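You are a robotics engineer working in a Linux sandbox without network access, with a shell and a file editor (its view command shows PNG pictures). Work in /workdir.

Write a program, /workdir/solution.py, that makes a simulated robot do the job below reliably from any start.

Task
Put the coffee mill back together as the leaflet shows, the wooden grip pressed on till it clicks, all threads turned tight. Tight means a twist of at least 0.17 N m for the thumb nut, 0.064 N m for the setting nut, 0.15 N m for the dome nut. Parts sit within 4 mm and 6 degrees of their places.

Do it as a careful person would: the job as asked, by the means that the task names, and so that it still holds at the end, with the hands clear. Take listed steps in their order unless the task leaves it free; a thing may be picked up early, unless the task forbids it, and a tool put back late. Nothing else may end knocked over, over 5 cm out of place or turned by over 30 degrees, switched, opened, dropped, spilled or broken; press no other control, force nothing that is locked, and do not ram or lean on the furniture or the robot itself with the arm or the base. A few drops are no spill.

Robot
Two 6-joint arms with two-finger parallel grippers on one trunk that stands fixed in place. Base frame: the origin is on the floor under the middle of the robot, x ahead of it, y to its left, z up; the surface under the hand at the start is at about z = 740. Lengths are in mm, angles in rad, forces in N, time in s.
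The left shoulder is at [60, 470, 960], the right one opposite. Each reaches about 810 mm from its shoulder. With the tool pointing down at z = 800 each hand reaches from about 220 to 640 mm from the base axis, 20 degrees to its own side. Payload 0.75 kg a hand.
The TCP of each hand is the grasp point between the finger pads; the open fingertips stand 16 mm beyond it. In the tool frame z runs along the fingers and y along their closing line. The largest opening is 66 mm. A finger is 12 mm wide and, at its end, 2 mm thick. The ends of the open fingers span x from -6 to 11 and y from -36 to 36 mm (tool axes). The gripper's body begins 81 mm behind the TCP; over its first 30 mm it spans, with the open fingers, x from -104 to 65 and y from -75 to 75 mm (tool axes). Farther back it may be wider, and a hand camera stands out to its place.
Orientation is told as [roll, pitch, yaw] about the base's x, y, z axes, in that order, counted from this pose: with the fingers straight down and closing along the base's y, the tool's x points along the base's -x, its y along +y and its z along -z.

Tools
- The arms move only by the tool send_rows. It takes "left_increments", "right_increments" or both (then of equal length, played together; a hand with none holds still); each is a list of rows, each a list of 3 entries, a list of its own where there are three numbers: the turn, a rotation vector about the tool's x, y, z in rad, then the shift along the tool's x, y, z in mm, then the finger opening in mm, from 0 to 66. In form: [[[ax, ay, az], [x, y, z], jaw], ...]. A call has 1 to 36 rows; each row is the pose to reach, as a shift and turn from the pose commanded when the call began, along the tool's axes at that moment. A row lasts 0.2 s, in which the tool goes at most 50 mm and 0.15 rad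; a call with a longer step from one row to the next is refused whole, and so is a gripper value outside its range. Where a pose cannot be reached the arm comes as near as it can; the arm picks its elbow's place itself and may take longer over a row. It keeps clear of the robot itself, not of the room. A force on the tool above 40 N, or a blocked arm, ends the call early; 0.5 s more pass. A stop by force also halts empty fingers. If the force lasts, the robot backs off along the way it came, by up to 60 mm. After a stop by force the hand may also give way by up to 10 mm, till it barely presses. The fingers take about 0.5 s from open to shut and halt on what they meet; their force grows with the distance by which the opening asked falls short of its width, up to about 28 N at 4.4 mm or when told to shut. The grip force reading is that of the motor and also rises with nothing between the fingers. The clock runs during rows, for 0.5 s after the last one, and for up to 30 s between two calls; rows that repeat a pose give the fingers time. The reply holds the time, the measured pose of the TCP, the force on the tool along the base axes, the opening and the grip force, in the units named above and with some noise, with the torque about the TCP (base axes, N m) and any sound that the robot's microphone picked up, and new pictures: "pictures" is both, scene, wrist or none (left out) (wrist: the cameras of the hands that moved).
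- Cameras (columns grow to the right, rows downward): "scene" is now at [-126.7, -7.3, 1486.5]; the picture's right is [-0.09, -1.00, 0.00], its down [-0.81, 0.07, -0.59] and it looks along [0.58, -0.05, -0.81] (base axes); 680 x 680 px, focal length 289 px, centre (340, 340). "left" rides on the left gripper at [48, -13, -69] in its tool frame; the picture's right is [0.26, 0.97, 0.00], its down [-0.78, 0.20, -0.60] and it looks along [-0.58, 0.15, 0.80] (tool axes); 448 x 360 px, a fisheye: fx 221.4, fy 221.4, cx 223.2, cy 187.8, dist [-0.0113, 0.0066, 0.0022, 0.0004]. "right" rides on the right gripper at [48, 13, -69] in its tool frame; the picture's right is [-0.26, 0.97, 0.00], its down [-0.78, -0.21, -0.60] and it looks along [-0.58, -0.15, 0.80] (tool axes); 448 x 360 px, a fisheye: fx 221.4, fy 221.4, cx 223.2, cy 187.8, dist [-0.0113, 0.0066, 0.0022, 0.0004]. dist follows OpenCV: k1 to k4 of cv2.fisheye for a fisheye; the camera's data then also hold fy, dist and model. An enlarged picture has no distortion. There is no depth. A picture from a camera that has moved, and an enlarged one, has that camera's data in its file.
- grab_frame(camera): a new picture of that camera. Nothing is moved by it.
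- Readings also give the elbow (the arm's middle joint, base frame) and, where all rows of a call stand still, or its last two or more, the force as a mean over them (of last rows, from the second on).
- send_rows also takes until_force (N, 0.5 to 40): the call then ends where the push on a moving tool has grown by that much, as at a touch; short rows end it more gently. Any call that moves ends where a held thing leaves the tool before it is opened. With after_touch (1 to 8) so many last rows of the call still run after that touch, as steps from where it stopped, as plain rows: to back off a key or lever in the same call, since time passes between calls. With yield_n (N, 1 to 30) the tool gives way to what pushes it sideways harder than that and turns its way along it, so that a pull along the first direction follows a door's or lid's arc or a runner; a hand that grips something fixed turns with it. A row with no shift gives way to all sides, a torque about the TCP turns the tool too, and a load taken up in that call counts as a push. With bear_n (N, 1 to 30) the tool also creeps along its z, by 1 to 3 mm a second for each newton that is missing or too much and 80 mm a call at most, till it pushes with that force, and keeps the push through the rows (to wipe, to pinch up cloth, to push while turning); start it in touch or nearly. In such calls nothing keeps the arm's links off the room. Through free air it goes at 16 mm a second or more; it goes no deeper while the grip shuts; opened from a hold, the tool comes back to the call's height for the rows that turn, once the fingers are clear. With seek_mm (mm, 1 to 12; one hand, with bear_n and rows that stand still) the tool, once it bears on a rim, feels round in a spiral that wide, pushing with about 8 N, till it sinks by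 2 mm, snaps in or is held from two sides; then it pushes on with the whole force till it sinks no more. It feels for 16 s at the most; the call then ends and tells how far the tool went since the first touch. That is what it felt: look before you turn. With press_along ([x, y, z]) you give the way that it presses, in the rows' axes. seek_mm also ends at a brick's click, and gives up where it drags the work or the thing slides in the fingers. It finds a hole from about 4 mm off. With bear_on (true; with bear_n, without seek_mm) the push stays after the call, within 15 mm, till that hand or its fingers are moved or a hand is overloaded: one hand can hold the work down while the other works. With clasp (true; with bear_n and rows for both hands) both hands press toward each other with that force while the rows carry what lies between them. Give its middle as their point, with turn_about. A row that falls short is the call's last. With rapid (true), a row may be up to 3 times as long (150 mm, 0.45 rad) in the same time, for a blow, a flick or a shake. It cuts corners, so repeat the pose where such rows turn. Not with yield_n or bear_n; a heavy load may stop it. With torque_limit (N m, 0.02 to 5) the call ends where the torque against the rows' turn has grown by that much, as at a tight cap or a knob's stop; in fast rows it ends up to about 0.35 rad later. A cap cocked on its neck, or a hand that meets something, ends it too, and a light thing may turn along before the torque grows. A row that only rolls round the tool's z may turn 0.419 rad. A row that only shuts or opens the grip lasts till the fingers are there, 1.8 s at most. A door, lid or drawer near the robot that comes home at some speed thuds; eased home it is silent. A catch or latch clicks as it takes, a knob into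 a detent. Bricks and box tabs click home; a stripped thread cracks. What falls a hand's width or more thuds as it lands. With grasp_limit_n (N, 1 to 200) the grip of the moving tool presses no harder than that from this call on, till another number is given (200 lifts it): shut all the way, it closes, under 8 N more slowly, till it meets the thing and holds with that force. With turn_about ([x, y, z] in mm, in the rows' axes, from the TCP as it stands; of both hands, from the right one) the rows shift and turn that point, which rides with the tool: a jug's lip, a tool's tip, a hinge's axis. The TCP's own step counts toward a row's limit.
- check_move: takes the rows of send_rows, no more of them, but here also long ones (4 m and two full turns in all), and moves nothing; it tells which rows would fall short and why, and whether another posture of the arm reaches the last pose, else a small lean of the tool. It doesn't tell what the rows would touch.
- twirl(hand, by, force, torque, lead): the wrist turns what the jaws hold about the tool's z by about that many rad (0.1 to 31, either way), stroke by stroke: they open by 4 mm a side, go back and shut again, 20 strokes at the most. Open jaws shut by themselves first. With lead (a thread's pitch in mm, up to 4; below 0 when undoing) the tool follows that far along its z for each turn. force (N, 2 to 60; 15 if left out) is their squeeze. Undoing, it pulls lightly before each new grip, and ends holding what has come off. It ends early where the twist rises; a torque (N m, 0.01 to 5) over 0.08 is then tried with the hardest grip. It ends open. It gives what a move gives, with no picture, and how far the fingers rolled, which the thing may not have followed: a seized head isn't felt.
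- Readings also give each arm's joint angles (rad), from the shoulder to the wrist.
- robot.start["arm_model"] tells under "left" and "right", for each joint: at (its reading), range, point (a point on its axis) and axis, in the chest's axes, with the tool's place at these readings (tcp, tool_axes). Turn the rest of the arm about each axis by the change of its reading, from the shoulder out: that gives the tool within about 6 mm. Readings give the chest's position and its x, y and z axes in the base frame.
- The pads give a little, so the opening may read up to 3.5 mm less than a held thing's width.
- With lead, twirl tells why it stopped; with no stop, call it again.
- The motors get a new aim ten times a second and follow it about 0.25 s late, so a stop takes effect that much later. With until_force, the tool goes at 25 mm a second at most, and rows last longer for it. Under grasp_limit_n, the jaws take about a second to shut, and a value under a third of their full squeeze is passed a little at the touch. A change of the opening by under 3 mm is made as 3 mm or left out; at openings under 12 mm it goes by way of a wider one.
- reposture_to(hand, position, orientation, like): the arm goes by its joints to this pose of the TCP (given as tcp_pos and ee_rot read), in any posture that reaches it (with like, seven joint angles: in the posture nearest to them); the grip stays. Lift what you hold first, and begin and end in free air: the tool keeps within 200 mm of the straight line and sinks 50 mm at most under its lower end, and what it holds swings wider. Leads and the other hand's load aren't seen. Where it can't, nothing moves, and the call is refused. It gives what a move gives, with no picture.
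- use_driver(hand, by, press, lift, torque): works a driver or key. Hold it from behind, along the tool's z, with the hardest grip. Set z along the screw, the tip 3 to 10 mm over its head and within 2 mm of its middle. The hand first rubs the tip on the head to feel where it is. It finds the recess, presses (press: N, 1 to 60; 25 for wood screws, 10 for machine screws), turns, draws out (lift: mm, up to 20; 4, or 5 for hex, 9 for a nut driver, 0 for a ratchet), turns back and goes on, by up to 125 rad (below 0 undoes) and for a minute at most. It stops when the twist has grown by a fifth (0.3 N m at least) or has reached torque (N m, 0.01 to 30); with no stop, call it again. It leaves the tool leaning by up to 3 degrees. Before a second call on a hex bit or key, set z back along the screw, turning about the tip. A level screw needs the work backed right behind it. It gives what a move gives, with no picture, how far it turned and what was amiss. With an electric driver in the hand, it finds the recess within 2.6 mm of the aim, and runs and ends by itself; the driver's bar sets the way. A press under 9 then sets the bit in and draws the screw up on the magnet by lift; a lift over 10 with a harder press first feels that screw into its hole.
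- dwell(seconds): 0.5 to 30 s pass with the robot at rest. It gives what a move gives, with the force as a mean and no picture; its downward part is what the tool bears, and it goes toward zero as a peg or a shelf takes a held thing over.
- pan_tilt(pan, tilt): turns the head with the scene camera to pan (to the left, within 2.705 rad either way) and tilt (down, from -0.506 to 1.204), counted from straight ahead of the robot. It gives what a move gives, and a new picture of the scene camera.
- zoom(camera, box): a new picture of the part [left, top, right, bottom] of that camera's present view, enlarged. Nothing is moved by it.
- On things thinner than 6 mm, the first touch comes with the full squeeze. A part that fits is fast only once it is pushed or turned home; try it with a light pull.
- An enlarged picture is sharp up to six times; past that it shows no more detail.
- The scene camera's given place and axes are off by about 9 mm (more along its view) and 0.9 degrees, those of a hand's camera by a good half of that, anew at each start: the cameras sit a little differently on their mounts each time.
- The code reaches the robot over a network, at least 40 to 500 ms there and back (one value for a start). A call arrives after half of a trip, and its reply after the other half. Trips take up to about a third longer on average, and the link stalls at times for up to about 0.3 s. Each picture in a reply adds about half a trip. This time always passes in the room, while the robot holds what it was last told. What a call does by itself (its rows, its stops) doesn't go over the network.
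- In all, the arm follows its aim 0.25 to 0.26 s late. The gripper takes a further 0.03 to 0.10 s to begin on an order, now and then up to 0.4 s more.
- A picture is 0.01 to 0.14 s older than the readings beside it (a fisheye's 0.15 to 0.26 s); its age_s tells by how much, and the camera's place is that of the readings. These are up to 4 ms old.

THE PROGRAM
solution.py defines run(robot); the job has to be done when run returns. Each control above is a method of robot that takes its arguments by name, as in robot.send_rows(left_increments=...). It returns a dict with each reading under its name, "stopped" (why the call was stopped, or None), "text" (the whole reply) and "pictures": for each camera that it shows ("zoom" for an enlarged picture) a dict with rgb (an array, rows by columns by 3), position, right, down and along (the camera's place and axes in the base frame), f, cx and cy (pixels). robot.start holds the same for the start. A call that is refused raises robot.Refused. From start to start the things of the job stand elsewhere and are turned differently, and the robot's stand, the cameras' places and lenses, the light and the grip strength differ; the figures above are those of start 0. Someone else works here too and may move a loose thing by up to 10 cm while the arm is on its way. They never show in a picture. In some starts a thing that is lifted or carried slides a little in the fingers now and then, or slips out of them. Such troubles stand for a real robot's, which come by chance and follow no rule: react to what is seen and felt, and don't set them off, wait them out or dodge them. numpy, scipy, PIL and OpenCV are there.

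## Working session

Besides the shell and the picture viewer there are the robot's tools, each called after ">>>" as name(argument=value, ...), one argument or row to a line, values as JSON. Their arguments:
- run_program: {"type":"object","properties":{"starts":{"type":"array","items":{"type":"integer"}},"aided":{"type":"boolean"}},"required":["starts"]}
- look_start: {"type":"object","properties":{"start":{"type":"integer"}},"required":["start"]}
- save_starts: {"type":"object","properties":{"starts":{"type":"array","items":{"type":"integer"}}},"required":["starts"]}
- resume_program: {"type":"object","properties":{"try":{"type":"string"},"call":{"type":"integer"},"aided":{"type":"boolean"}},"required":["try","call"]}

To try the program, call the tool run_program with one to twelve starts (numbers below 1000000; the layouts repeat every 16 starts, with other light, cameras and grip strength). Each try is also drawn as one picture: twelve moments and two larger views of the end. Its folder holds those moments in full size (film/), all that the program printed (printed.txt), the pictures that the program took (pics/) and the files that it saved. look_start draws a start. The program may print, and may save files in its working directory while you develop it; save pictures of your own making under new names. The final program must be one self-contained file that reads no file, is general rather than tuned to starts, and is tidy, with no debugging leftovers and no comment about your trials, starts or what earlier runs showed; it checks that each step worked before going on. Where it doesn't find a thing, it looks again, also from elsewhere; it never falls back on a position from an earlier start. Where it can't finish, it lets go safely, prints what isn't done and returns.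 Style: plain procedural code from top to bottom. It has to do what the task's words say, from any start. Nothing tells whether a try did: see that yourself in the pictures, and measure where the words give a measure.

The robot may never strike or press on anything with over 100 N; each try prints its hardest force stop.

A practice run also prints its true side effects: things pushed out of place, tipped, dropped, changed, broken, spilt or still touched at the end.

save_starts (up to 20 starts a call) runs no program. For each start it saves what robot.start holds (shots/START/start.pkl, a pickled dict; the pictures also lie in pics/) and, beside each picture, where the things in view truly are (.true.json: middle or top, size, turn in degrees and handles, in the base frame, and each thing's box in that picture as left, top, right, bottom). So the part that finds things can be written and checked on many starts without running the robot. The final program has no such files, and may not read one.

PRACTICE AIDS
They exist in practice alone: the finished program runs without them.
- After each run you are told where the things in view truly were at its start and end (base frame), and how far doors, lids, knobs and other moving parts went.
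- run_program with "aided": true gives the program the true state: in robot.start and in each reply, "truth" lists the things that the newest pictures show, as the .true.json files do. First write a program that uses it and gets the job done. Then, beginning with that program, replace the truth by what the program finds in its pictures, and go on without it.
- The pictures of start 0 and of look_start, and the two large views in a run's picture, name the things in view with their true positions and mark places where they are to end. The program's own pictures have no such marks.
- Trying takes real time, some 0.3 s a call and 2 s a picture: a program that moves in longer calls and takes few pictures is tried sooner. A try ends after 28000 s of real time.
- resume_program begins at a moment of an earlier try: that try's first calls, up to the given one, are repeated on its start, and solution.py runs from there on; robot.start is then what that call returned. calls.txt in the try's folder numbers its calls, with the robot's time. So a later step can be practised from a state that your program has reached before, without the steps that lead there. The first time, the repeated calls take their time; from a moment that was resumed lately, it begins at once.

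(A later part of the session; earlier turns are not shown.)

View /workdir/runs/058_start23/film.png

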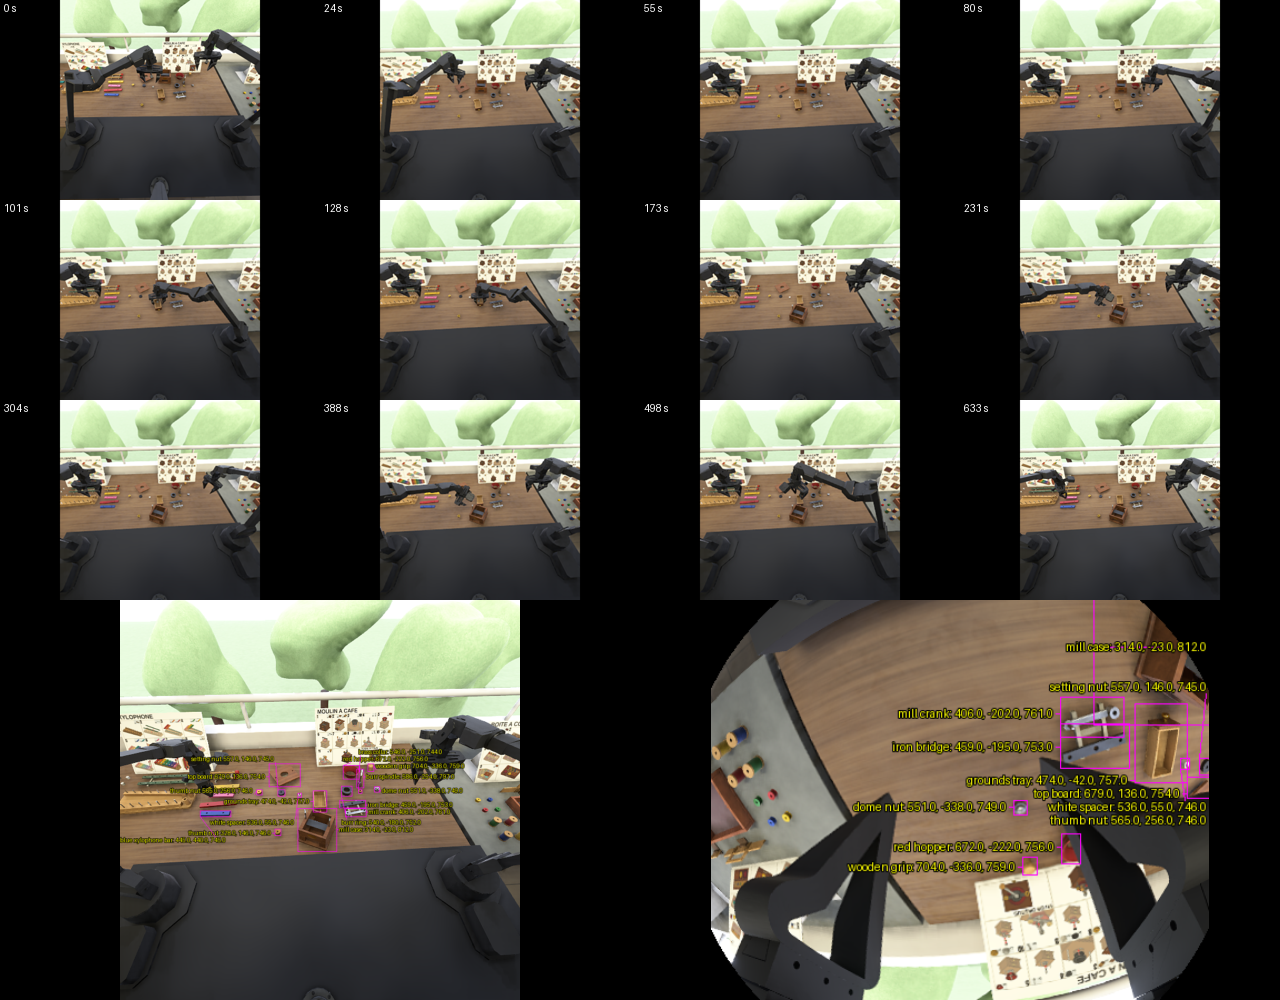

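View /workdir/runs/058_start52/film.png

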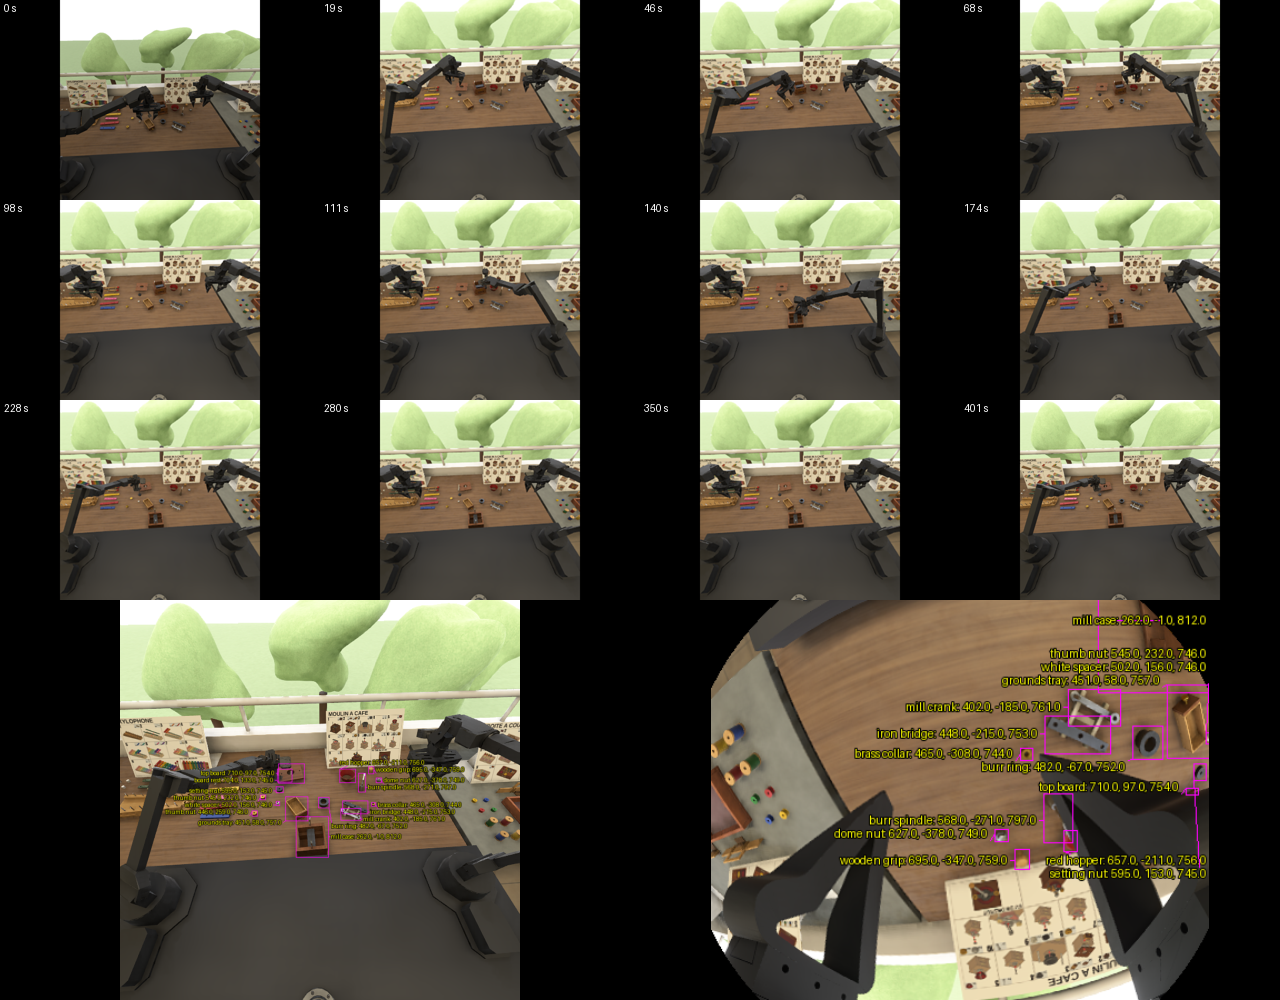

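```bash
cd /workdir && sed -n 60,84p runs/058_start23/log.txt | cut -c1-200; cat src/3_find.py
```

```text
     F [1.  1.4 0.4 1.2 3.8 4.8 9.7]
[79 128s] let_go [452.8 -39.7 768.6] az0/t-0 w 55.9
[83 133s] locate right True 0.86/556 moved [1.1 0.2 0.5] tray [476.6 -39.8 740.5] y0 ERR[2.  2.2 0.1] dy0.0 t0.0/0
[85 137s] locate right True 0.74/340 moved [-2.1  1.1  0.6] case [649.1 -62.  740.6] y-4 ERR[2.1 3.  0.7] dy-0.0 t0.0/0
[91 146s] glide True -1.2 at0 [-1.1  0.4  0.4] end [-1.1  0.4  0.4  1.4]
[92 147s] take right case [ 639.4 -110.5  831.2] az-4/t42 miss [ 0.7  0.7 -0.7  0.   0.5 -0.2] w 13.7
[96 162s] NEWS send_rows ['stopped in row 28 (right hand): the held thing left the tool; the commanded pose is now the measured one']
[97 162s] MISHAP stopped in row 28 (right hand): the held thing left the tool; the commanded pose is now the measured one
[107 175s] SEARCH 3 2 0.77 case [318.6 -21.6 740. ] y-25 ERR[4.6 1.4 0.1] dy0.4 t0.0/0
[109 192s] SEARCH 3 0 0.35 case [327.1  -3.3 740. ] y155 ERR[13.1 19.7  0. ] dy-179.6 t0.0/0
[113 208s] SEARCH 2 2 0.24 case [347.4 -34.7 740. ] y-24 ERR[ 33.4 -11.7   0.1] dy0.6 t0.0/0
[113 208s] SEARCH 2 0 0.21 case [325.2  -6.6 750. ] y156 ERR[11.2 16.4 10.1] dy-179.4 t0.0/0
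[118 231s] SEARCH 2 2 0.39 case [340.5 -30.8 740. ] y-25 ERR[26.5 -7.8  0. ] dy0.3 t0.0/0
[118 231s] SEARCH 2 0 0.42 case [340.3 -30.8 740. ] y-25 ERR[26.3 -7.8  0. ] dy0.3 t0.0/0
[122 243s] SEARCH 3 2 0.36 case [293.7 -12.5 750. ] y-24 ERR[-20.3  10.5  10. ] dy0.6 t0.0/0
[122 243s] SEARCH 3 0 0.33 case [309.1 -42.8 740. ] y155 ERR[ -4.9 -19.8   0. ] dy-179.6 t0.0/0
[126 263s] SEARCH 2 2 0.06 case [353.8 -74.  750. ] y-75 ERR[ 39.8 -51.   10. ] dy-49.8 t0.0/0
[126 263s] SEARCH 2 0 0.06 case [353.7 -73.8 750. ] y105 ERR[ 39.7 -50.8  10.1] dy130.4 t0.0/0
[131 282s] SEARCH 2 2 0.18 case [304.4 -71.  740. ] y16 ERR[ -9.6 -48.    0. ] dy41.2 t0.0/0
[131 282s] SEARCH 2 0 0.12 case [300.6  86.2 750. ] y-104 ERR[-13.4 109.2  10. ] dy-78.6 t0.0/0
[136 304s] SEARCH 2 2 0.00 case
[136 304s] SEARCH 2 0 0.00 case
[141 320s] SEARCH 2 2 0.00 case
[141 320s] SEARCH 2 0 0.00 case
[141 320s] MISHAP the case is nowhere to be seen
# ---------------------------------------------------------------- finding the parts

THINGS = {}  # name: pose; a name's first word is its kind
TINTS = {'case': (.2, -.19), 'board': (.13, -.02), 'tray': (.06, -.24), 'hopper': (.87, .11), 'ring': (-.21, .29),
         'bridge': (-.25, .33), 'crank': (-.25, .33), 'spindle': (-.04, .02), 'setting': (-.23, .31),
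         'thumb': (-.02, -.53), 'dome': (-.17, .21), 'grip': (.04, -.24), 'spacer': (-.17, .12), 'collar': (0, -.55)}
SYMMETRY = {'case': 1, 'tray': 1, 'crank': 1, 'board': 2, 'bridge': 2, 'rest': 2}  # all other parts are round
FLATS = {'thumb': 12, 'setting': 10, 'dome': 8}
ROLLS = {'case': (), 'board': (), 'rest': (), 'tray': (90, -90, 180), 'ring': (73, 180), 'spindle': (96,),
         'hopper': (68, 180), 'bridge': (90,), 'thumb': (90, 180), 'spacer': (90,), 'setting': (90,), 'collar': (90,),
         'crank': (90, -90, 180), 'dome': (90, 132, 160), 'grip': (77, 180)}  # how a fallen part may lie rolled
BUILT = ['case']  # the parts that are on the mill
ON_RESTS = 'board', 'bridge', 'crank'
SEATS = {'case': flat(), 'board': flat(z=85), 'tray': flat(-12.5, 0, 9.7), 'ring': flat(z=73), 'spindle': flat(z=70),
         'hopper': flat(z=93), 'bridge': flat(z=125), 'thumb': flat(0, -50, 131), 'thumb 2': flat(0, 50, 131),
         'spacer': flat(z=131), 'setting': flat(z=143.7), 'crank': flat(z=153.7), 'collar': flat(z=167.6),
         'dome': flat(z=175.5), 'grip': flat(-70.8, -37.7, 159)}
PLAY = {kind: (aside, aside, up, lean, lean, yaw) for kind, (aside, up, lean, yaw) in {  # in mm and degrees
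    'case': (1.2, .1, .02, 1), 'board': (.6, .1, .1, .6), 'tray': (20, .2, .2, 2), 'ring': (.8, .15, .2, 0),
    'spindle': (1, .2, 2, 0), 'hopper': (1.2, .2, .3, 0), 'bridge': (.6, .3, .4, .6), 'thumb': (1, 4, .3, 8),
    'spacer': (1, .3, 1, 0), 'setting': (1, 4, 1, 8), 'crank': (1.2, .7, 5, 4), 'collar': (1.5, 1, 4, 0),
    'dome': (1.5, 4, 1.5, 8), 'grip': (1, 4, 2, 0), 'clamped crank': (1.2, .7, 1.5, 4)}.items()}
# What each part goes onto, and how high above its seat it hovers, meets that thing and is let go.
ENTRIES = {'board': ('case', 88, 58.5, 2.5), 'ring': ('board', 50, 19.5, 7), 'spindle': ('ring', 58, 28, 2.5),
           'hopper': ('ring', 105, 5, 2.5), 'bridge': ('spindle', 86, 58, 3), 'thumb': ('case', 42, 12.5, 7),
           'spacer': ('spindle', 80, 52, 4), 'setting': ('spindle', 68, 39.5, 8), 'crank': ('spindle', 58, 29.5, 2.5),
           'collar': ('spindle', 44, 15.5, 3), 'dome': ('spindle', 36, 9, 8), 'grip': ('crank', 46, 15.7, 6)}


def kind_of(name):
    return name.split()[0]


def surface_dots(shape, spacing=4):
    dots = [shape['corners']]
    for a, b, c in shape['corners'][shape['faces']]:
        count = int(1.5 * norm([a - b, b - c, c - a], axis=1).max() / spacing) + 1
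        i, j = np.tril_indices(count + 1)
        dots.append(a + np.outer(i, b - a) / count + np.outer(j, c - b) / count)
    dots = np.vstack(dots)
    if shape is SHAPES['board']:
        dots = dots[norm(dots[:, :2], axis=1) > 20]
    return dots[np.unique(np.round(dots / spacing), axis=0, return_index=True)[1]]


DOTS = {kind: surface_dots(shape) for kind, shape in SHAPES.items()}
FINGER_DOTS = {side: surface_dots(shape) for side, shape in FINGERS.items()}


def dots_of(name, pose=None):
    return apply(THINGS[name] if pose is None else pose, DOTS[kind_of(name)])


def middle_of(name, pose=None):
    return dots_of(name, pose).mean(0)


def size_of(name):
    return np.ptp(DOTS[kind_of(name)], axis=0).max()


def part(name, spread=(0, 0, 0, 0, 0, 0), pose=None):
    return piece(THINGS[name] if pose is None else pose, [(SHAPES[kind_of(name)], np.eye(4))], spread)


def bystanders(place, *apart_from):
    """The known things near a place, as pieces that only block the sight."""
    return [part(name) for name, pose in THINGS.items()
            if name not in apart_from and norm(pose[:2, 3] - place[:2]) < 190]


def grounded(name, axes):
    """The pose with these axes in which a part touches the table, with its middle over the origin."""
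    dots = dots_of(name, frame(axes=axes))
    return frame([*-dots.mean(0)[:2], TABLE - dots[:, 2].min() + DOTS[kind_of(name)][:, 2].min()], axes)


def stance(name, roll=0):
    """How a part lies when it is rolled over by some degrees: about its long side, or onto one of its flats."""
    kind = kind_of(name)
    onto_flat = turn([0, 0, np.pi / FLATS[kind] if kind in FLATS else 0])
    return grounded(name, turn(np.radians([roll, 0, 0] if kind == 'tray' else [0, roll, 0])) @ onto_flat)


def directions(name, roll=0, reach=180):
    """The yaws at which a part in a stance looks different."""
    kind = kind_of(name)
    if kind in SYMMETRY:
        return span(min(reach, 180 / SYMMETRY[kind]), 4)
    if roll % 180:
        return span(180, 4 if kind == 'spindle' else 10)
    return span(min(reach, 180 / FLATS.get(kind, np.inf)), 6)


def stances(name, roll=0, height=0, reach=180):
    """A stance in all directions that look different from afar."""
    yaws = directions(name, roll, reach * (kind_of(name) not in FLATS))
    return [flat(0, 0, height, yaw) @ stance(name, roll) for yaw in yaws]


def loose_spread(name, pose, aside, up):
    """How far a part on the table may be from its supposed pose."""
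    askew = tilt_of(pose) > 1
    return aside, aside, up + askew, 3 * askew, 3 * askew, 6 * (askew or kind_of(name) in {**SYMMETRY, **FLATS})


def tint_of(name, pose):
    """The spindle mirrors the table only while it stands."""
    return np.float32(TINTS['dome' if name == 'spindle' and tilt_of(pose) > 45 else kind_of(name)])


def likely_places(view, name, pose, places):
    """The places where the part's middle would show in the picture, in its colour and not on a known thing."""
    kind, tint = kind_of(name), tint_of(name, pose)
    middles = apply(inv(eye(view)), places + middle_of(name, pose))
    places, middles = places[in_picture(view, middles)], middles[in_picture(view, middles)]
    if not len(places):
        return places
    alike = silhouette(view, [part(other) for other in THINGS if other != name]) == 0
    if norm(tint) > .1:
        alike &= norm(tints(view) - tint, axis=2) < .6 * norm(tint)
    width = int(np.ptp(DOTS[kind][:, 0]) * view['f'] / np.median(middles[:, 2])) + 1
    at = pixel(view, middles).astype(int)
    return places[cv2.blur(alike.astype(np.float32), (width, width))[at[:, 1], at[:, 0]] > .12]


def search(views, name, poses, around=(465, -80), reach=(260, 480), decoys=()):
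    """Looks for a part in any of the poses all over an area. Gives a score from 0 to 1 and the best pose."""
    kind = kind_of(name)
    step = 3 if np.ptp(DOTS[kind][:, 0]) > 60 else 2
    area = grid(around[0] + span(reach[0], step), around[1] + span(reach[1], step), [0])
    for decoy in decoys:
        area = area[norm(area[:, :2] - decoy[:2], axis=1) > 18]
    hits = []
    for view in views:
        places = likely_places(view, name, poses[0], area)
        for pose in poses if len(places) else ():
            middle = np.median(places[::7], 0)
            trial = part(name, (1, 1, 0, 0, 0, 0), frame(middle) @ pose)
            scores = agreement(view, *outline(dict(view, screens=()), [trial], 3, False)[0],
                               (places - middle) @ eye(view)[:3, :3])
            for _ in range(3):
                best = scores.argmax()
                hits.append((scores[best], frame(places[best]) @ pose, view))
                scores[norm(places - places[best], axis=1) < 6] = -1
    results = [(0, None)]
    for _, pose, view in sorted(hits, key=lambda hit: -hit[0])[:5]:
        trial = part(name, loose_spread(name, pose, 3, 0), pose)
        fit([view], [trial, *bystanders(pose[:3, 3], name)], (3, 2))
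        inside = tints(view)[cv2.erode(silhouette(view, [trial]), None) > 0]
        taken = any(norm(middle_of(other) - middle_of(name, trial['pose'])) < 10 for other in SEATS
                    if other != name and other in THINGS)
        if len(inside) and not taken:
            off_colour = norm(np.median(inside, 0) - tint_of(name, pose))
            results.append((trial['score'] - max(0, off_colour - .1), trial['pose']))
    return max(results, key=lambda result: result[0])


def search_any_way_up(views, name, *area, decoys):
    ways = [(0, 0), (0, 10)] + [(roll, 0) for roll in ROLLS[kind_of(name)]]
    return max((search(views, name, stances(name, *way), *area, decoys=decoys) for way in ways),
               key=lambda found: found[0])


def match(view, name, pose, shifts, turns):
    """Fits a loose part to a close picture, from the best of some shifts and of some turns about its middle."""
    within = frame(-middle_of(name, pose)) @ pose
    rough = piece(pose @ inv(within), [(SHAPES[kind_of(name)], within)], (1, 1, 1, 1, 1, 1))
    slide(view, rough, [], shifts, turns)
    pose = rough['pose'] @ within
    thing = part(name, loose_spread(name, pose, 3, 2), pose)
    fit([view], [thing, *bystanders(pose[:3, 3], name)])
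    thing['score'] += .1 * (name == 'spindle')  # its flanks mirror the table
    return thing


def evidence(thing):
    """By how many the points of a piece's outline that met an edge outnumber those that met none."""
    return (2 * thing['score'] - 1) * thing['seen']


def match_any_way_up(view, name):
    """Fits a part in each of its stances, and in the best two of them as if it leaned on something."""
    (x, y, _), scale = middle_of(name), max(1, size_of(name) / 70)
    shifts = scale * grid(span(20, .8), span(20, .8), (-2, 0, 3, 7, 10))
    fits = [match(view, name, flat(x, y) @ stance(name, roll), shifts, grid([0], [0], directions(name, roll)))
            for roll in (0, *ROLLS[kind_of(name)])]
    for thing in sorted(fits, key=evidence)[-2:]:
        sight = unit(middle_of(name, thing['pose']) - eye(view)[:3, 3])
        shifts = scale * grid(span(7, .8), span(7, .8), span(9, 3)) @ [(1, 0, 0), (0, 1, 0), sight]
        leaning = match(view, name, thing['pose'], shifts, grid(span(24, 6), span(24, 6), span(8, 4)))
        fits.append(dict(leaning, doubt=.12))
    return fits


def recognise(views, name):
    """Finds how a part lies from two close pictures, each checking the other. Tells whether they show the part."""
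    ways = []
    for first, second in (views, views[::-1]):
        for thing in match_any_way_up(first, name):
            check = match(second, name, thing['pose'], grid(span(7, .7), span(7, .7), [0]), [(0, 0, 0)])
            pose = nudged(thing['pose'], change_to(check['pose'], thing['pose']) / 2)
            under_table = max(0, TABLE - 4 - dots_of(name, pose)[:, 2].min())
            ways.append(((evidence(thing) + evidence(check)) * (1 - thing.get('doubt', 0)) - 10 * under_table, pose))
    weight, pose = max(ways, key=lambda way: way[0])
    if weight > 25:
        THINGS[name] = pose
    return weight > 25
```

```bash
cd /workdir && cat src/5_plan.py
```

```text
# ---------------------------------------------------------------- grips and ways

FINGER_BULK = [(16, -6, 11, 0, 2), (-27, -19, 24, 0, 23), (-50, -28, 32, 5, 31), (-80, -28, 32, 6, 33)]
FINGER_PLANES = [np.unique(ConvexHull(corners).equations.round(4), axis=0) for corners in finger_slices(FINGER_BULK)]
BODY_BULK = [np.vstack([grid((-21, 21), (-75, 75), (-104, -80)), grid((-33, 33), (-25, 25), (-104, -80))]),
             grid((30, 65), (-29, 29), (-92, -65)), grid((-116, -20), (-24, 24), (-148, -96)),
             grid((-32, 32), (-32, 32), (-230, -100))]
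BODY_CORNERS = np.vstack(BODY_BULK)
BODY_PLANES = [np.unique(ConvexHull(corners).equations.round(4), axis=0) for corners in BODY_BULK]
# The robot's own base plate, and a wall behind the parts that keeps the hands off the leaflet.
BOUNDS = np.vstack([grid((120, 150, 180), span(400, 8), (810, 830)),
                    [(730 + .15 * up, y, TABLE + up) for y in range(-560, -50, 12) for up in range(0, 360, 12)]])
ANY_TILT = (-90, 90)
MAKESHIFT = 200  # the cost of a grip that will only do for moving a part on the table
CRAMPED = 2000  # the cost of a grip for which the fingers have to nudge something aside
WORK = dict(spot=None,  # where the mill is put together
            reserved=[],  # the room kept for it till it is there
            strays=set(),  # parts that have to be looked for
            missed=[])  # poses in which the fingers failed to grip


def opening_for(width):
    return min(66, max(width, 16) + 14)


def proper_grips(kind):
    """The ways to hold a part: the tool's pose in the part's frame, the width held and how much worse the grip is."""
    if kind == 'hopper':  # by its sloping wall
        wall = frame([0, -37.5, 24], turn([np.radians(27), 0, 0]))
        return [(wall @ aim([0, 0, 0], yaw, tilt) @ frame([-2, 0, -8]), 3, abs(tilt))
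                for yaw in (0, 180) for tilt in (0, -20, 20)]
    spots = {  # x, y, height of the fingertips, directions of the tool, width
        'case': [(-52.9, y, z, (90, -90), 8) for y in (-12, 0, 12) for z in (66, 71)]
        + [(x, -49.7, z, (0,), 14.3) for x in (-12, 0) for z in (66, 71)],
        'board': [(41.2, 0, 1.5, (90, -90), 41.6), (0, 41.2, 1.5, (0, 180), 41.6)],
        'tray': [(-26, 0, 14, (0, 180), 56.8)],
        'ring': [(0, 0, 17, (0,), 52)],
        'spindle': [(0, 0, 82, (0,), 8)],
        'bridge': [(0, 0, -3, (90,), 18)],
        'thumb': [(0, 0, 2.5, (15,), 24.1)],
        'spacer': [(0, 0, 2.5, (0,), 16)],
        'setting': [(0, 0, 2, (0,), 32.3)],
        'crank': [(0, 0, 2, (78, 90, 102, -78, -90, -102), 19.2)],
        'collar': [(0, 0, 2, (0,), 18)],
        'dome': [(0, 0, 2, (22.5,), 23.3)],
        'grip': [(0, 0, 19, (0,), 28)]}[kind]
    grips = []
    for x, y, low, yaws, width in spots:
        for tilt in (0, 12, 24, 35, 43, 50, 56, -12, -24, -35, -43, -50):
            height = low + 5 * np.cos(np.radians(tilt)) + 8.5 * abs(np.sin(np.radians(tilt)))
            pads = frame([0 if kind == 'dome' and not tilt else -2 - (tilt > 0), 0, -11])
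            worse = max(tilt, -1.3 * tilt) + min(abs(x), abs(y))
            grips += [(aim([x, y, height], yaw, tilt) @ pads, width, worse) for yaw in yaws]
    return grips


def makeshift_grips(kind):
    """Ways to hold a part from any side, for when it has fallen or is hemmed in."""
    if kind == 'board':
        return [(flat(yaw=askew) @ grip, width + .7, worse + MAKESHIFT)
                for grip, width, worse in proper_grips(kind) for askew in (-9, 9)]
    spots = {  # the place between the pads, the stance in which the closing line is level, its direction, the width
        'case': [((52.9, 0, 75), 0, 90, 8), ((0, 49.7, 75), 0, 0, 14.3)],
        'tray': [((0, 0, 18), 0, 0, 56.8)] + [((5, y, 24), 0, 0, 3.8) for y in (-26.5, 26.5)]
        + [((5, y, 15.6), 90, 0, 31.3) for y in (-23, 23)],
        'ring': [((0, 0, 22), 0, 0, 52), ((0, 0, 9), 0, 0, 40.2)],
        'spindle': [((0, 0, 42), 0, 0, 8)],
        'hopper': [((0, 28.8, 3), 0, 0, 3), ((0, 0, 2), 0, 0, 60.8)],
        'bridge': [((0, y, 2.9), roll, 90, width) for y in span(40, 20) for roll, width in ((0, 18), (90, 5.8))],
        'thumb': [((0, 0, 8), 0, 0, 24.1)],
        'spacer': [((0, 0, 6), 0, 0, 16)],
        'setting': [((0, 0, 5), 0, 18, 32.3)],
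        'crank': [((0, 0, 7), 0, 90, 19.2), ((0, 0, 6.9), 90, 90, 13.8), ((0, -80.2, 17), 0, 0, 6.4)]
        + [((0, y, 2.6), roll, 90, width) for y in (-30, -52) for roll, width in ((0, 10.8), (90, 5.3))],
        'collar': [((0, 0, 4), 0, 0, 18)],
        'dome': [((0, 0, 6), 0, 0, 23.3)],
        'grip': [((0, 0, 27), 0, 0, 28), ((0, 0, 9), 0, 0, 17.8)]}[kind]
    return [(frame(place, stance(kind, roll)[:3, :3].T) @ aim([0, 0, 0], yaw + about, tilt) @ frame([-2, 0, -11]),
             width, MAKESHIFT + norm(place - DOTS[kind].mean(0)))
            for place, roll, yaw, width in spots for about in all_round(1 + (kind in (*SYMMETRY, 'hopper')))
            for tilt in all_round(36)]


# Grips come in families, whose members differ only by a turn that the part's shape doesn't show.
GRIPS = {kind: [([flat(yaw=yaw) @ grip for yaw in all_round({**SYMMETRY, **FLATS}.get(kind, 24))], width, worse)
                for grip, width, worse in proper_grips(kind) + makeshift_grips(kind)] for kind in TINTS}


def obstacles(*apart_from):
    """Dots on all that stands in the way. The loose spindle counts as upright, as a part that goes on will make it."""
    poses = dict(THINGS, spindle=seat_of('spindle')) if 'spindle' in BUILT else THINGS
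    dots = [dots_of(name, pose) for name, pose in poses.items() if name not in apart_from]
    return np.vstack([BOUNDS, *WORK['reserved'], *dots])


def gaps(pose, opening, dots):
    """How far the dots stay from the gripper's body and from its fingers."""
    dots = apply(inv(pose), dots)
    dots = dots[(np.abs(dots - [-25, 0, -105]) < [115, 100, 145]).all(1)]
    beside = np.c_[dots[:, 0], np.abs(dots[:, 1]) - opening / 2, dots[:, 2]]
    return [min((planes[:, :3] @ near.T + planes[:, 3:]).max(0).min(initial=25) for planes in bulk)
            for near, bulk in ((dots, BODY_PLANES), (beside, FINGER_PLANES))]


def strain(hand, pose, rise=0):
    """How awkward a pose is for the arm; infinite where it can't reach it, or rise from it."""
    angles = np.array([angles_for(hand, pose), angles_for(hand, raised(pose, rise))])
    if (angles < LOWEST).any() or (angles > HIGHEST).any():
        return np.inf
    _, shoulder, elbow, forearm, _, wrist = angles[0]
    return (1000 * max(0, shoulder - 1.34) + 60 * max(0, .75 - elbow) + 200 * max(0, .6 - angles[:, 2].min())
            + 10 * abs(forearm) + 3 * abs(wrist))


def sunk(pose, opening):
    """How far the fingertips would reach into the table."""
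    return max(0, TABLE + .5 - apply(pose, grid((-2, 9), (-opening / 2, opening / 2), [16]))[:, 2].min())


def holds(name, pose, wanted, leaving=False):
    """For each wanted hand and family of grips that can hold a part in a pose: the least cost and its grip."""
    kind, dots, own = kind_of(name), obstacles(name), dots_of(name, pose)
    dots = dots[norm(dots[:, :2] - pose[:2, 3], axis=1) < 230]
    rise = ENTRIES[kind][1] + 8 if own[:, 2].min() > TABLE + 50 else 60
    best = {}
    for hand, family in wanted:
        grips, width, _ = GRIPS[kind][family]
        for grip in grips:
            there, opening = pose @ grip, opening_for(width)
            headroom = (BODY_CORNERS @ there[2, :3]).min() + there[2, 3] - TABLE
            if headroom < 1.5 or sunk(there, opening) > 6 + 8 * leaving:
                continue
            cost = strain(hand, there, rise) + 100 * abs(there[2, 1]) + 10 * sunk(there, opening)
            if cost >= best.get((hand, family), [np.inf])[0]:
                continue
            body, fingers = np.min([gaps(raised(there, up), opening - 6 * leaving, dots) for up in (0, 30)], 0)
            own_body, own_fingers = np.min([gaps(raised(there, up), opening, own) for up in (0, 8)], 0)
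            room = min(body, fingers + 2, 2 * own_body, headroom)
            if min(body, 2 * own_body) < 1.5 or own_fingers < -.5 or leaving and room < 1.5:
                continue
            cost += (200 / room if room > 1.5 else CRAMPED + 100 * (1.5 - room)) + 60 * (own_fingers < .8)
            cost += 300 * sum(norm(change_to(there, miss) * [1, 1, 1, 40, 40, 40]) < 14 for miss in WORK['missed'])
            if cost < best.get((hand, family), [np.inf])[0]:
                best[hand, family] = cost, grip
    return best


def any_hold(name):
    return [(hand, family) for hand in ARMS for family in range(len(GRIPS[kind_of(name)]))]


def final_holds(name, goal, tilts):
    """The proper grips with which a part can be left at its goal, with the tool's tilt within limits."""
    families = [family for family, (grips, _, worse) in enumerate(GRIPS[kind_of(name)]) if worse < MAKESHIFT
                and tilts[0] - 3 < -np.degrees(np.arcsin((goal @ grips[0])[2, 0])) < tilts[1] + 3]
    return holds(name, goal, [(hand, family) for hand in ARMS for family in families], True)


def best_carry(name, taking, leaving, goal):
    """The best of the holds that do for both taking and leaving: cost, hand, grip, width and the part's end pose."""
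    plans = [(np.inf,)]
    for hand, family in sorted(taking.keys() & leaving.keys()):
        (cost, grip), (more, last_grip) = taking[hand, family], leaving[hand, family]
        _, width, worse = GRIPS[kind_of(name)][family]
        plans.append((cost + more + worse, hand, grip, width, goal @ last_grip @ inv(grip)))
    return min(plans, key=lambda plan: plan[0])


def lifted(hand, angles, height):
    """The joint angles with the tool brought up to a height, and drawn in where the arm is too short for that."""
    pose = true_pose(hand, angles)
    if pose[2, 3] > height - 5:
        return angles
    for inward in range(0, 120, 10):
        step = [*unit(SHOULDERS[hand][:2] - pose[:2, 3]) * inward, height - pose[2, 3]]
        angles = angles_for(hand, frame(step) @ pose)
        if angles[2] > .55:
            break
    return np.clip(angles, LOWEST - .2, HIGHEST + [0, 0, 0, .2, 0, .2])


def room_along(hand, corners, dots):
    """The least room that the hand and its load have on a way, apart from near its ends."""
    arm = ARMS[hand]
    poses = [true_pose(hand, angles) for a, b in zip(corners, corners[1:])
             for angles in np.linspace(a, b, 2 + int(np.abs(b - a) @ [22, 22, 14, 7, 7, 3]))]
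    tree, room = cKDTree(dots), 25
    for pose in poses:
        here = min(gaps(pose, arm['width'] if arm['held'] else arm['jaw'], dots))
        if arm['held']:
            load = dots_of(arm['held'], pose @ inv(arm['grip']))
            load = load[::len(load) // 400 + 1]
            here = min(here, tree.query(load, distance_upper_bound=25)[0].min(), load[:, 2].min() - TABLE)
        from_end = min(norm(change_to(pose, end) * [1, 1, 1, 60, 60, 60]) for end in (poses[0], poses[-1]))
        room = min(room, here + max(0, 20 - from_end / 4))
    return room


def travel(hand, pose, speed=36):
    """Goes to a pose by the lowest way that clears everything."""
    arm = ARMS[hand]
    if arm['held'] != 'case':
        arm['bias'] = np.zeros(6)
    start, end, dots, ways = arm['goal'], angles_for(hand, pose), obstacles(arm['held'])[::3], []
    for height in np.arange(min(pose[2, 3], tool(hand)[2, 3], 1000), 1070, 30):
        corners = [start, lifted(hand, start, height), lifted(hand, end, height), end]
        ways.append((room_along(hand, corners, dots), corners))
        if ways[-1][0] > 19:
            break
    corners = max(ways, key=lambda way: way[0])[1]
    follow(hand, [angles for a, b in zip(corners, corners[1:]) if a is not b
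                  for angles in path_between(hand, a, b, speed, False)])


def park(*hands):
    for hand in hands:
        pose = aim([340, 390 * np.sign(SHOULDERS[hand][1]), 1020], 0)
        if norm(tool(hand)[:3, 3] - pose[:3, 3]) > 30 and not ARMS[hand]['barring']:
            travel(hand, pose)


def other(hand):
    return 'left' if hand == 'right' else 'right'


def hover_over(place, height):
    """Brings an open hand to a height over a place, or higher if there is no room there.

    Yields that hand twice: with its camera on one side of the place, and on the other.
    """
    dots, ways = obstacles()[::2], [(np.inf, None, ())]
    for more, yaw, tilt in grid((0, 40, 80, 130), all_round(12), (0, 24, 43)):
        poses = [aim(place, yaw, tilt) @ flat(0, 0, -height - more, about) for about in (-65, 65)]
        if min(min(gaps(pose, 66, dots)) for pose in poses) > 18:
            ways += [(max(strain(hand, pose) for pose in poses) + tilt + 2 * more, hand, poses) for hand in ARMS]
    _, hand, poses = min(ways, key=lambda way: way[0])
    for pose in poses:
        park(other(hand))
        ARMS[hand]['jaw'] = 66
        travel(hand, pose)
        yield hand
```

```bash
cd /workdir && ls -t dev | head -30 | tr '\n' ' '; cat dev/lib.py; sed -n 66,76p runs/058_start16/log.txt | cut -c1-200; grep -h "SEARCH 3 2" runs/05[3-8]*/log.txt | cut -c1-110 | head -40
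```

```text
mock.py t_survey.py cq.py rd.py tt.py tight2.py x_cap.py at.py x_nut.py x_probe.py tight3.py tight.py t_se.py t_cr.py t_tint.py n1.py t_sp.py sec.py t_ex.py x_drop.py mock2.py pn.py t10.py cnt.py fr.py t9.py slips.py t8.py x_tight.py picks.py import glob,pickle,time,sys
for _f in sorted(glob.glob('/workdir/src/[0-8]*.py')): exec(compile(open(_f).read(),_f,'exec'))
np.set_printoptions(precision=2,suppress=True,linewidth=200)
NAMES={'mill case':'case','grounds tray':'tray','top board':'board','burr ring':'ring','burr spindle':'spindle','red hopper':'hopper','iron bridge':'bridge','white spacer':'spacer','mill crank':'crank','brass collar':'collar','thumb nut':'thumb','setting nut':'setting','dome nut':'dome','wooden grip':'grip'}
def from_truth(truth):
    B={}
    for t in truth:
        if t['name'] not in NAMES: continue
        k=NAMES[t['name']]; T=flat(*t['centre'][:2],t['foot_top_z'][0],t['yaw']+90)
        if k=='crank': T=T@flat(0,39,0)
        B[k+' 2' if k in B else k]=T
    return B
def drawn(view,pieces,scale=1,gamma=.7):
    im=cv2.resize((255*(view['rgb'][:,:,::-1]/255.)**gamma).astype('uint8'),None,fx=scale,fy=scale,interpolation=cv2.INTER_CUBIC)
    for i,(P,_) in enumerate(outline(view,pieces,4)):
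        for u in (pixel(view,P)+.5)*scale-.5: im[int(round(u[1])),int(round(u[0]))]=[(0,255,0),(255,255,0),(255,0,255),(0,255,255)][i%4]
    return im
def state(run,n):
    S=pickle.load(open(f'/workdir/runs/{run}/state{n}.pkl','rb')); THINGS.clear(); THINGS.update(S['THINGS']); BUILT[:]=S['BUILT']; WORK.update(S['WORK']); SCENE.update(S['SCENE']); ROBOT['now']=S['now']
    for h in ARMS: ARMS[h].update(S['ARMS'][h])
[112 219s] MISHAP stopped in row 5 (left hand): the held thing left the tool; the commanded pose is now the measured one
[122 233s] SEARCH 3 2 0.97 board [668.2 181.8 750. ] y-21 ERR[ 2.2  6.8 -0.3] dy-0.0 t0.0/0
[125 241s] locate left False 0.00/0 moved [ -9.6 -12.   -2. ] rest [663.5 148.5 737.4] y-20.8 t0.0
[129 250s] locate left False 0.00/0 moved [ 4.8 10.8 -2. ] rest [677.9 171.3 737.4] y-17.8 t0.0
[130 250s] EXAMINE True board [668.2 182.7 750.8] y-21 ERR[2.2 7.7 0.5] dy-0.0 t0.0/0 | 0:170+195 0:170+195 0:195+170 0:195+170
[130 250s] EXAMINE False rest [673.1 160.5 739.4] y-17.8 t0.0 | 0:-0+-0 25:-9+-8 6:-16+-17 0:-94+-92
[130 250s] ======== step 2 top board cpu 22
[132 266s] mill [-1.  -0.2 -0.7 -0.1  0.3 -0.1] cas 0.67/386
[132 266s]    . case [258.4  45.5 741.3] y98 ERR[2.7 2.4 1.4] dy0.4 t0.3/0
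[133 266s] mill [ 0.5 -0.2  0.1 -0.2 -0.1 -0. ] cas 0.61/701
[133 266s]    . case [258.9  45.3 741.5] y98 ERR[3.1 2.4 1.5] dy0.4 t0.1/0
[124 229s] SEARCH 3 2 0.65 board [348.8  23.  740. ] y5 ERR[ 104.8   19.  -144.3] dy-89.5 t0.0/1
[1362 2095s] SEARCH 3 2 0.64 crank [ 361.5 -127.4  760.9] y179 ERR[-0.1 -1.6 -8.4] dy-173.7 t173.8/13
[234 434s] SEARCH 3 2 0.94 ring [ 568.3 -185.2  740. ] y-0 ERR[-2.7  1.8  0.3] dy0.0 t0.0/0
[428 777s] SEARCH 3 2 0.80 thumb [602.5 215.2 740. ] y13 ERR[-1.5  1.2  0.5] dy5.1 t0.0/0
[1604 2655s] SEARCH 3 2 0.88 grip [ 696. -224.  740.] y0 ERR[ 2.  10.  -0.5] dy0.0 t0.0/0
[107 199s] SEARCH 3 2 0.93 tray [428.6  63.6 740. ] y26 ERR[-5.9  0.3 -0.4] dy0.6 t0.0/0
[164 332s] SEARCH 3 2 0.93 tray [494.9  15.4 740. ] y26 ERR[-4.6  6.1 -0.4] dy1.0 t0.0/0
[591 1110s] SEARCH 3 2 0.85 thumb 2 [569.1 249.9 750. ] y12 ERR[-16.9   4.9  10.5] dy12.5 t0.0/0
[98 163s] SEARCH 3 2 0.88 thumb [508.6 173.9 740. ] y15 ERR[2.6 2.9 0.5] dy5.8 t0.0/0
[113 200s] SEARCH 3 2 0.98 board [643.4 139.2 750. ] y16 ERR[ -1.6 -11.8  -0.3] dy-1.3 t0.0/0
[1817 2122s] SEARCH 3 2 0.92 setting [547.9 224.1 740. ] y15 ERR[-4.1 -2.9 -0. ] dy0.2 t0.0/0
[2037 2804s] SEARCH 3 2 0.52 grip [393.4 -56.9 750. ] y-0 ERR[ 114.4  -11.9 -151.5] dy0.0 t0.0/0
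[2060 2896s] SEARCH 3 2 0.45 grip [435.4 -53.9 748.6] y-171 ERR[ 138.8  -11.7 -166.7] dy-0.0 t75.2/0
[2090 2975s] SEARCH 3 2 0.51 grip [392.8 -62.6 750. ] y-0 ERR[ 113.8  -17.6 -151.5] dy0.0 t0.0/0
[2108 3043s] SEARCH 3 2 0.43 grip [435.4 -53.7 748.6] y-170 ERR[ 138.8  -11.6 -166.7] dy-0.0 t75.2/0
[2142 3146s] SEARCH 3 2 0.55 grip [392.8 -62.6 750. ] y-0 ERR[ 113.8  -17.6 -151.5] dy0.0 t0.0/0
[2160 3213s] SEARCH 3 2 0.45 grip [435.6 -58.4 748.5] y176 ERR[ 138.7  -13.3 -166.8] dy0.0 t75.2/0
[465 636s] SEARCH 3 2 0.89 thumb [316.6 180.1 750. ] y15 ERR[-7.4  3.1 10.4] dy1.2 t0.0/0
[2369 2900s] SEARCH 3 2 0.77 grip [382.5  18.3 748.6] y19 ERR[-0.6  6.3  0. ] dy0.0 t76.2/76
[189 305s] SEARCH 3 2 0.94 tray [319.6 217.4 740. ] y59 ERR[-2.7  2.9 -0.4] dy0.6 t0.0/0
[221 370s] SEARCH 3 2 0.92 tray [328.  179.5 740. ] y60 ERR[ 1.7 -1.1 -0.4] dy-0.4 t0.0/0
[256 500s] SEARCH 3 2 0.93 ring [ 598.2 -149.9  750. ] y0 ERR[-7.8  0.1 10.3] dy0.0 t0.0/0
[611 1156s] SEARCH 3 2 0.96 bridge [441.6 -39.1 740. ] y-59 ERR[ 1.6 -1.1 -0.1] dy-0.3 t0.0/0
[872 1671s] SEARCH 3 2 0.96 bridge [439.3 -42.6 740. ] y65 ERR[ 1.3 -1.6 -0.1] dy0.1 t0.0/0
[1046 2005s] SEARCH 3 2 0.96 bridge [459.7 -20.2 740. ] y-60 ERR[ 1.7 -1.2 -0.1] dy-0.1 t0.0/0
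[1764 3503s] SEARCH 3 2 0.96 bridge [440.1 -40.5 740. ] y64 ERR[ 1.1 -1.5 -0.1] dy-0.5 t0.0/0
[419 618s] SEARCH 3 2 0.87 thumb [388.8 223.4 740. ] y13 ERR[-5.2  2.4  0.5] dy3.5 t0.0/0
[122 233s] SEARCH 3 2 0.97 board [668.2 181.8 750. ] y-21 ERR[ 2.2  6.8 -0.3] dy-0.0 t0.0/0
[179 294s] SEARCH 3 2 0.93 tray [445.6  60.2 740. ] y31 ERR[-0.9  1.9 -0.3] dy0.2 t0.0/0
[372 532s] SEARCH 3 2 0.97 bridge [427.1 -62.3 740. ] y-30 ERR[ 0.1 -6.3 -0.1] dy-1.2 t0.0/0
[107 175s] SEARCH 3 2 0.77 case [318.6 -21.6 740. ] y-25 ERR[4.6 1.4 0.1] dy0.4 t0.0/0
[122 243s] SEARCH 3 2 0.36 case [293.7 -12.5 750. ] y-24 ERR[-20.3  10.5  10. ] dy0.6 t0.0/0
[151 331s] SEARCH 3 2 0.77 case [318.6 -21.6 740. ] y-25 ERR[4.6 1.4 0.1] dy0.4 t0.0/0
[166 400s] SEARCH 3 2 0.37 case [327.1  -3.3 740. ] y-25 ERR[13.1 19.7  0. ] dy0.3 t0.0/0
[195 488s] SEARCH 3 2 0.76 case [318.6 -21.6 740. ] y-25 ERR[4.6 1.4 0.1] dy0.4 t0.0/0
[210 556s] SEARCH 3 2 0.36 case [327.1  -3.3 740. ] y-25 ERR[13.1 19.7  0. ] dy0.3 t0.0/0
[669 984s] SEARCH 3 2 0.85 thumb 2 [550.5 263.4 750. ] y14 ERR[-2.5 -7.6 10.4] dy10.0 t0.0/0
[119 212s] SEARCH 3 2 0.96 board [708.6 102.4 750. ] y11 ERR[-1.4  5.4 -0.3] dy0.7 t0.0/0
[135 246s] SEARCH 3 2 0.97 board [708.6 102.4 750. ] y11 ERR[-1.4  5.4 -0.3] dy0.6 t0.0/0
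[151 281s] SEARCH 3 2 0.97 board [708.6 102.4 750. ] y11 ERR[-1.4  5.4 -0.3] dy0.7 t0.0/0
```

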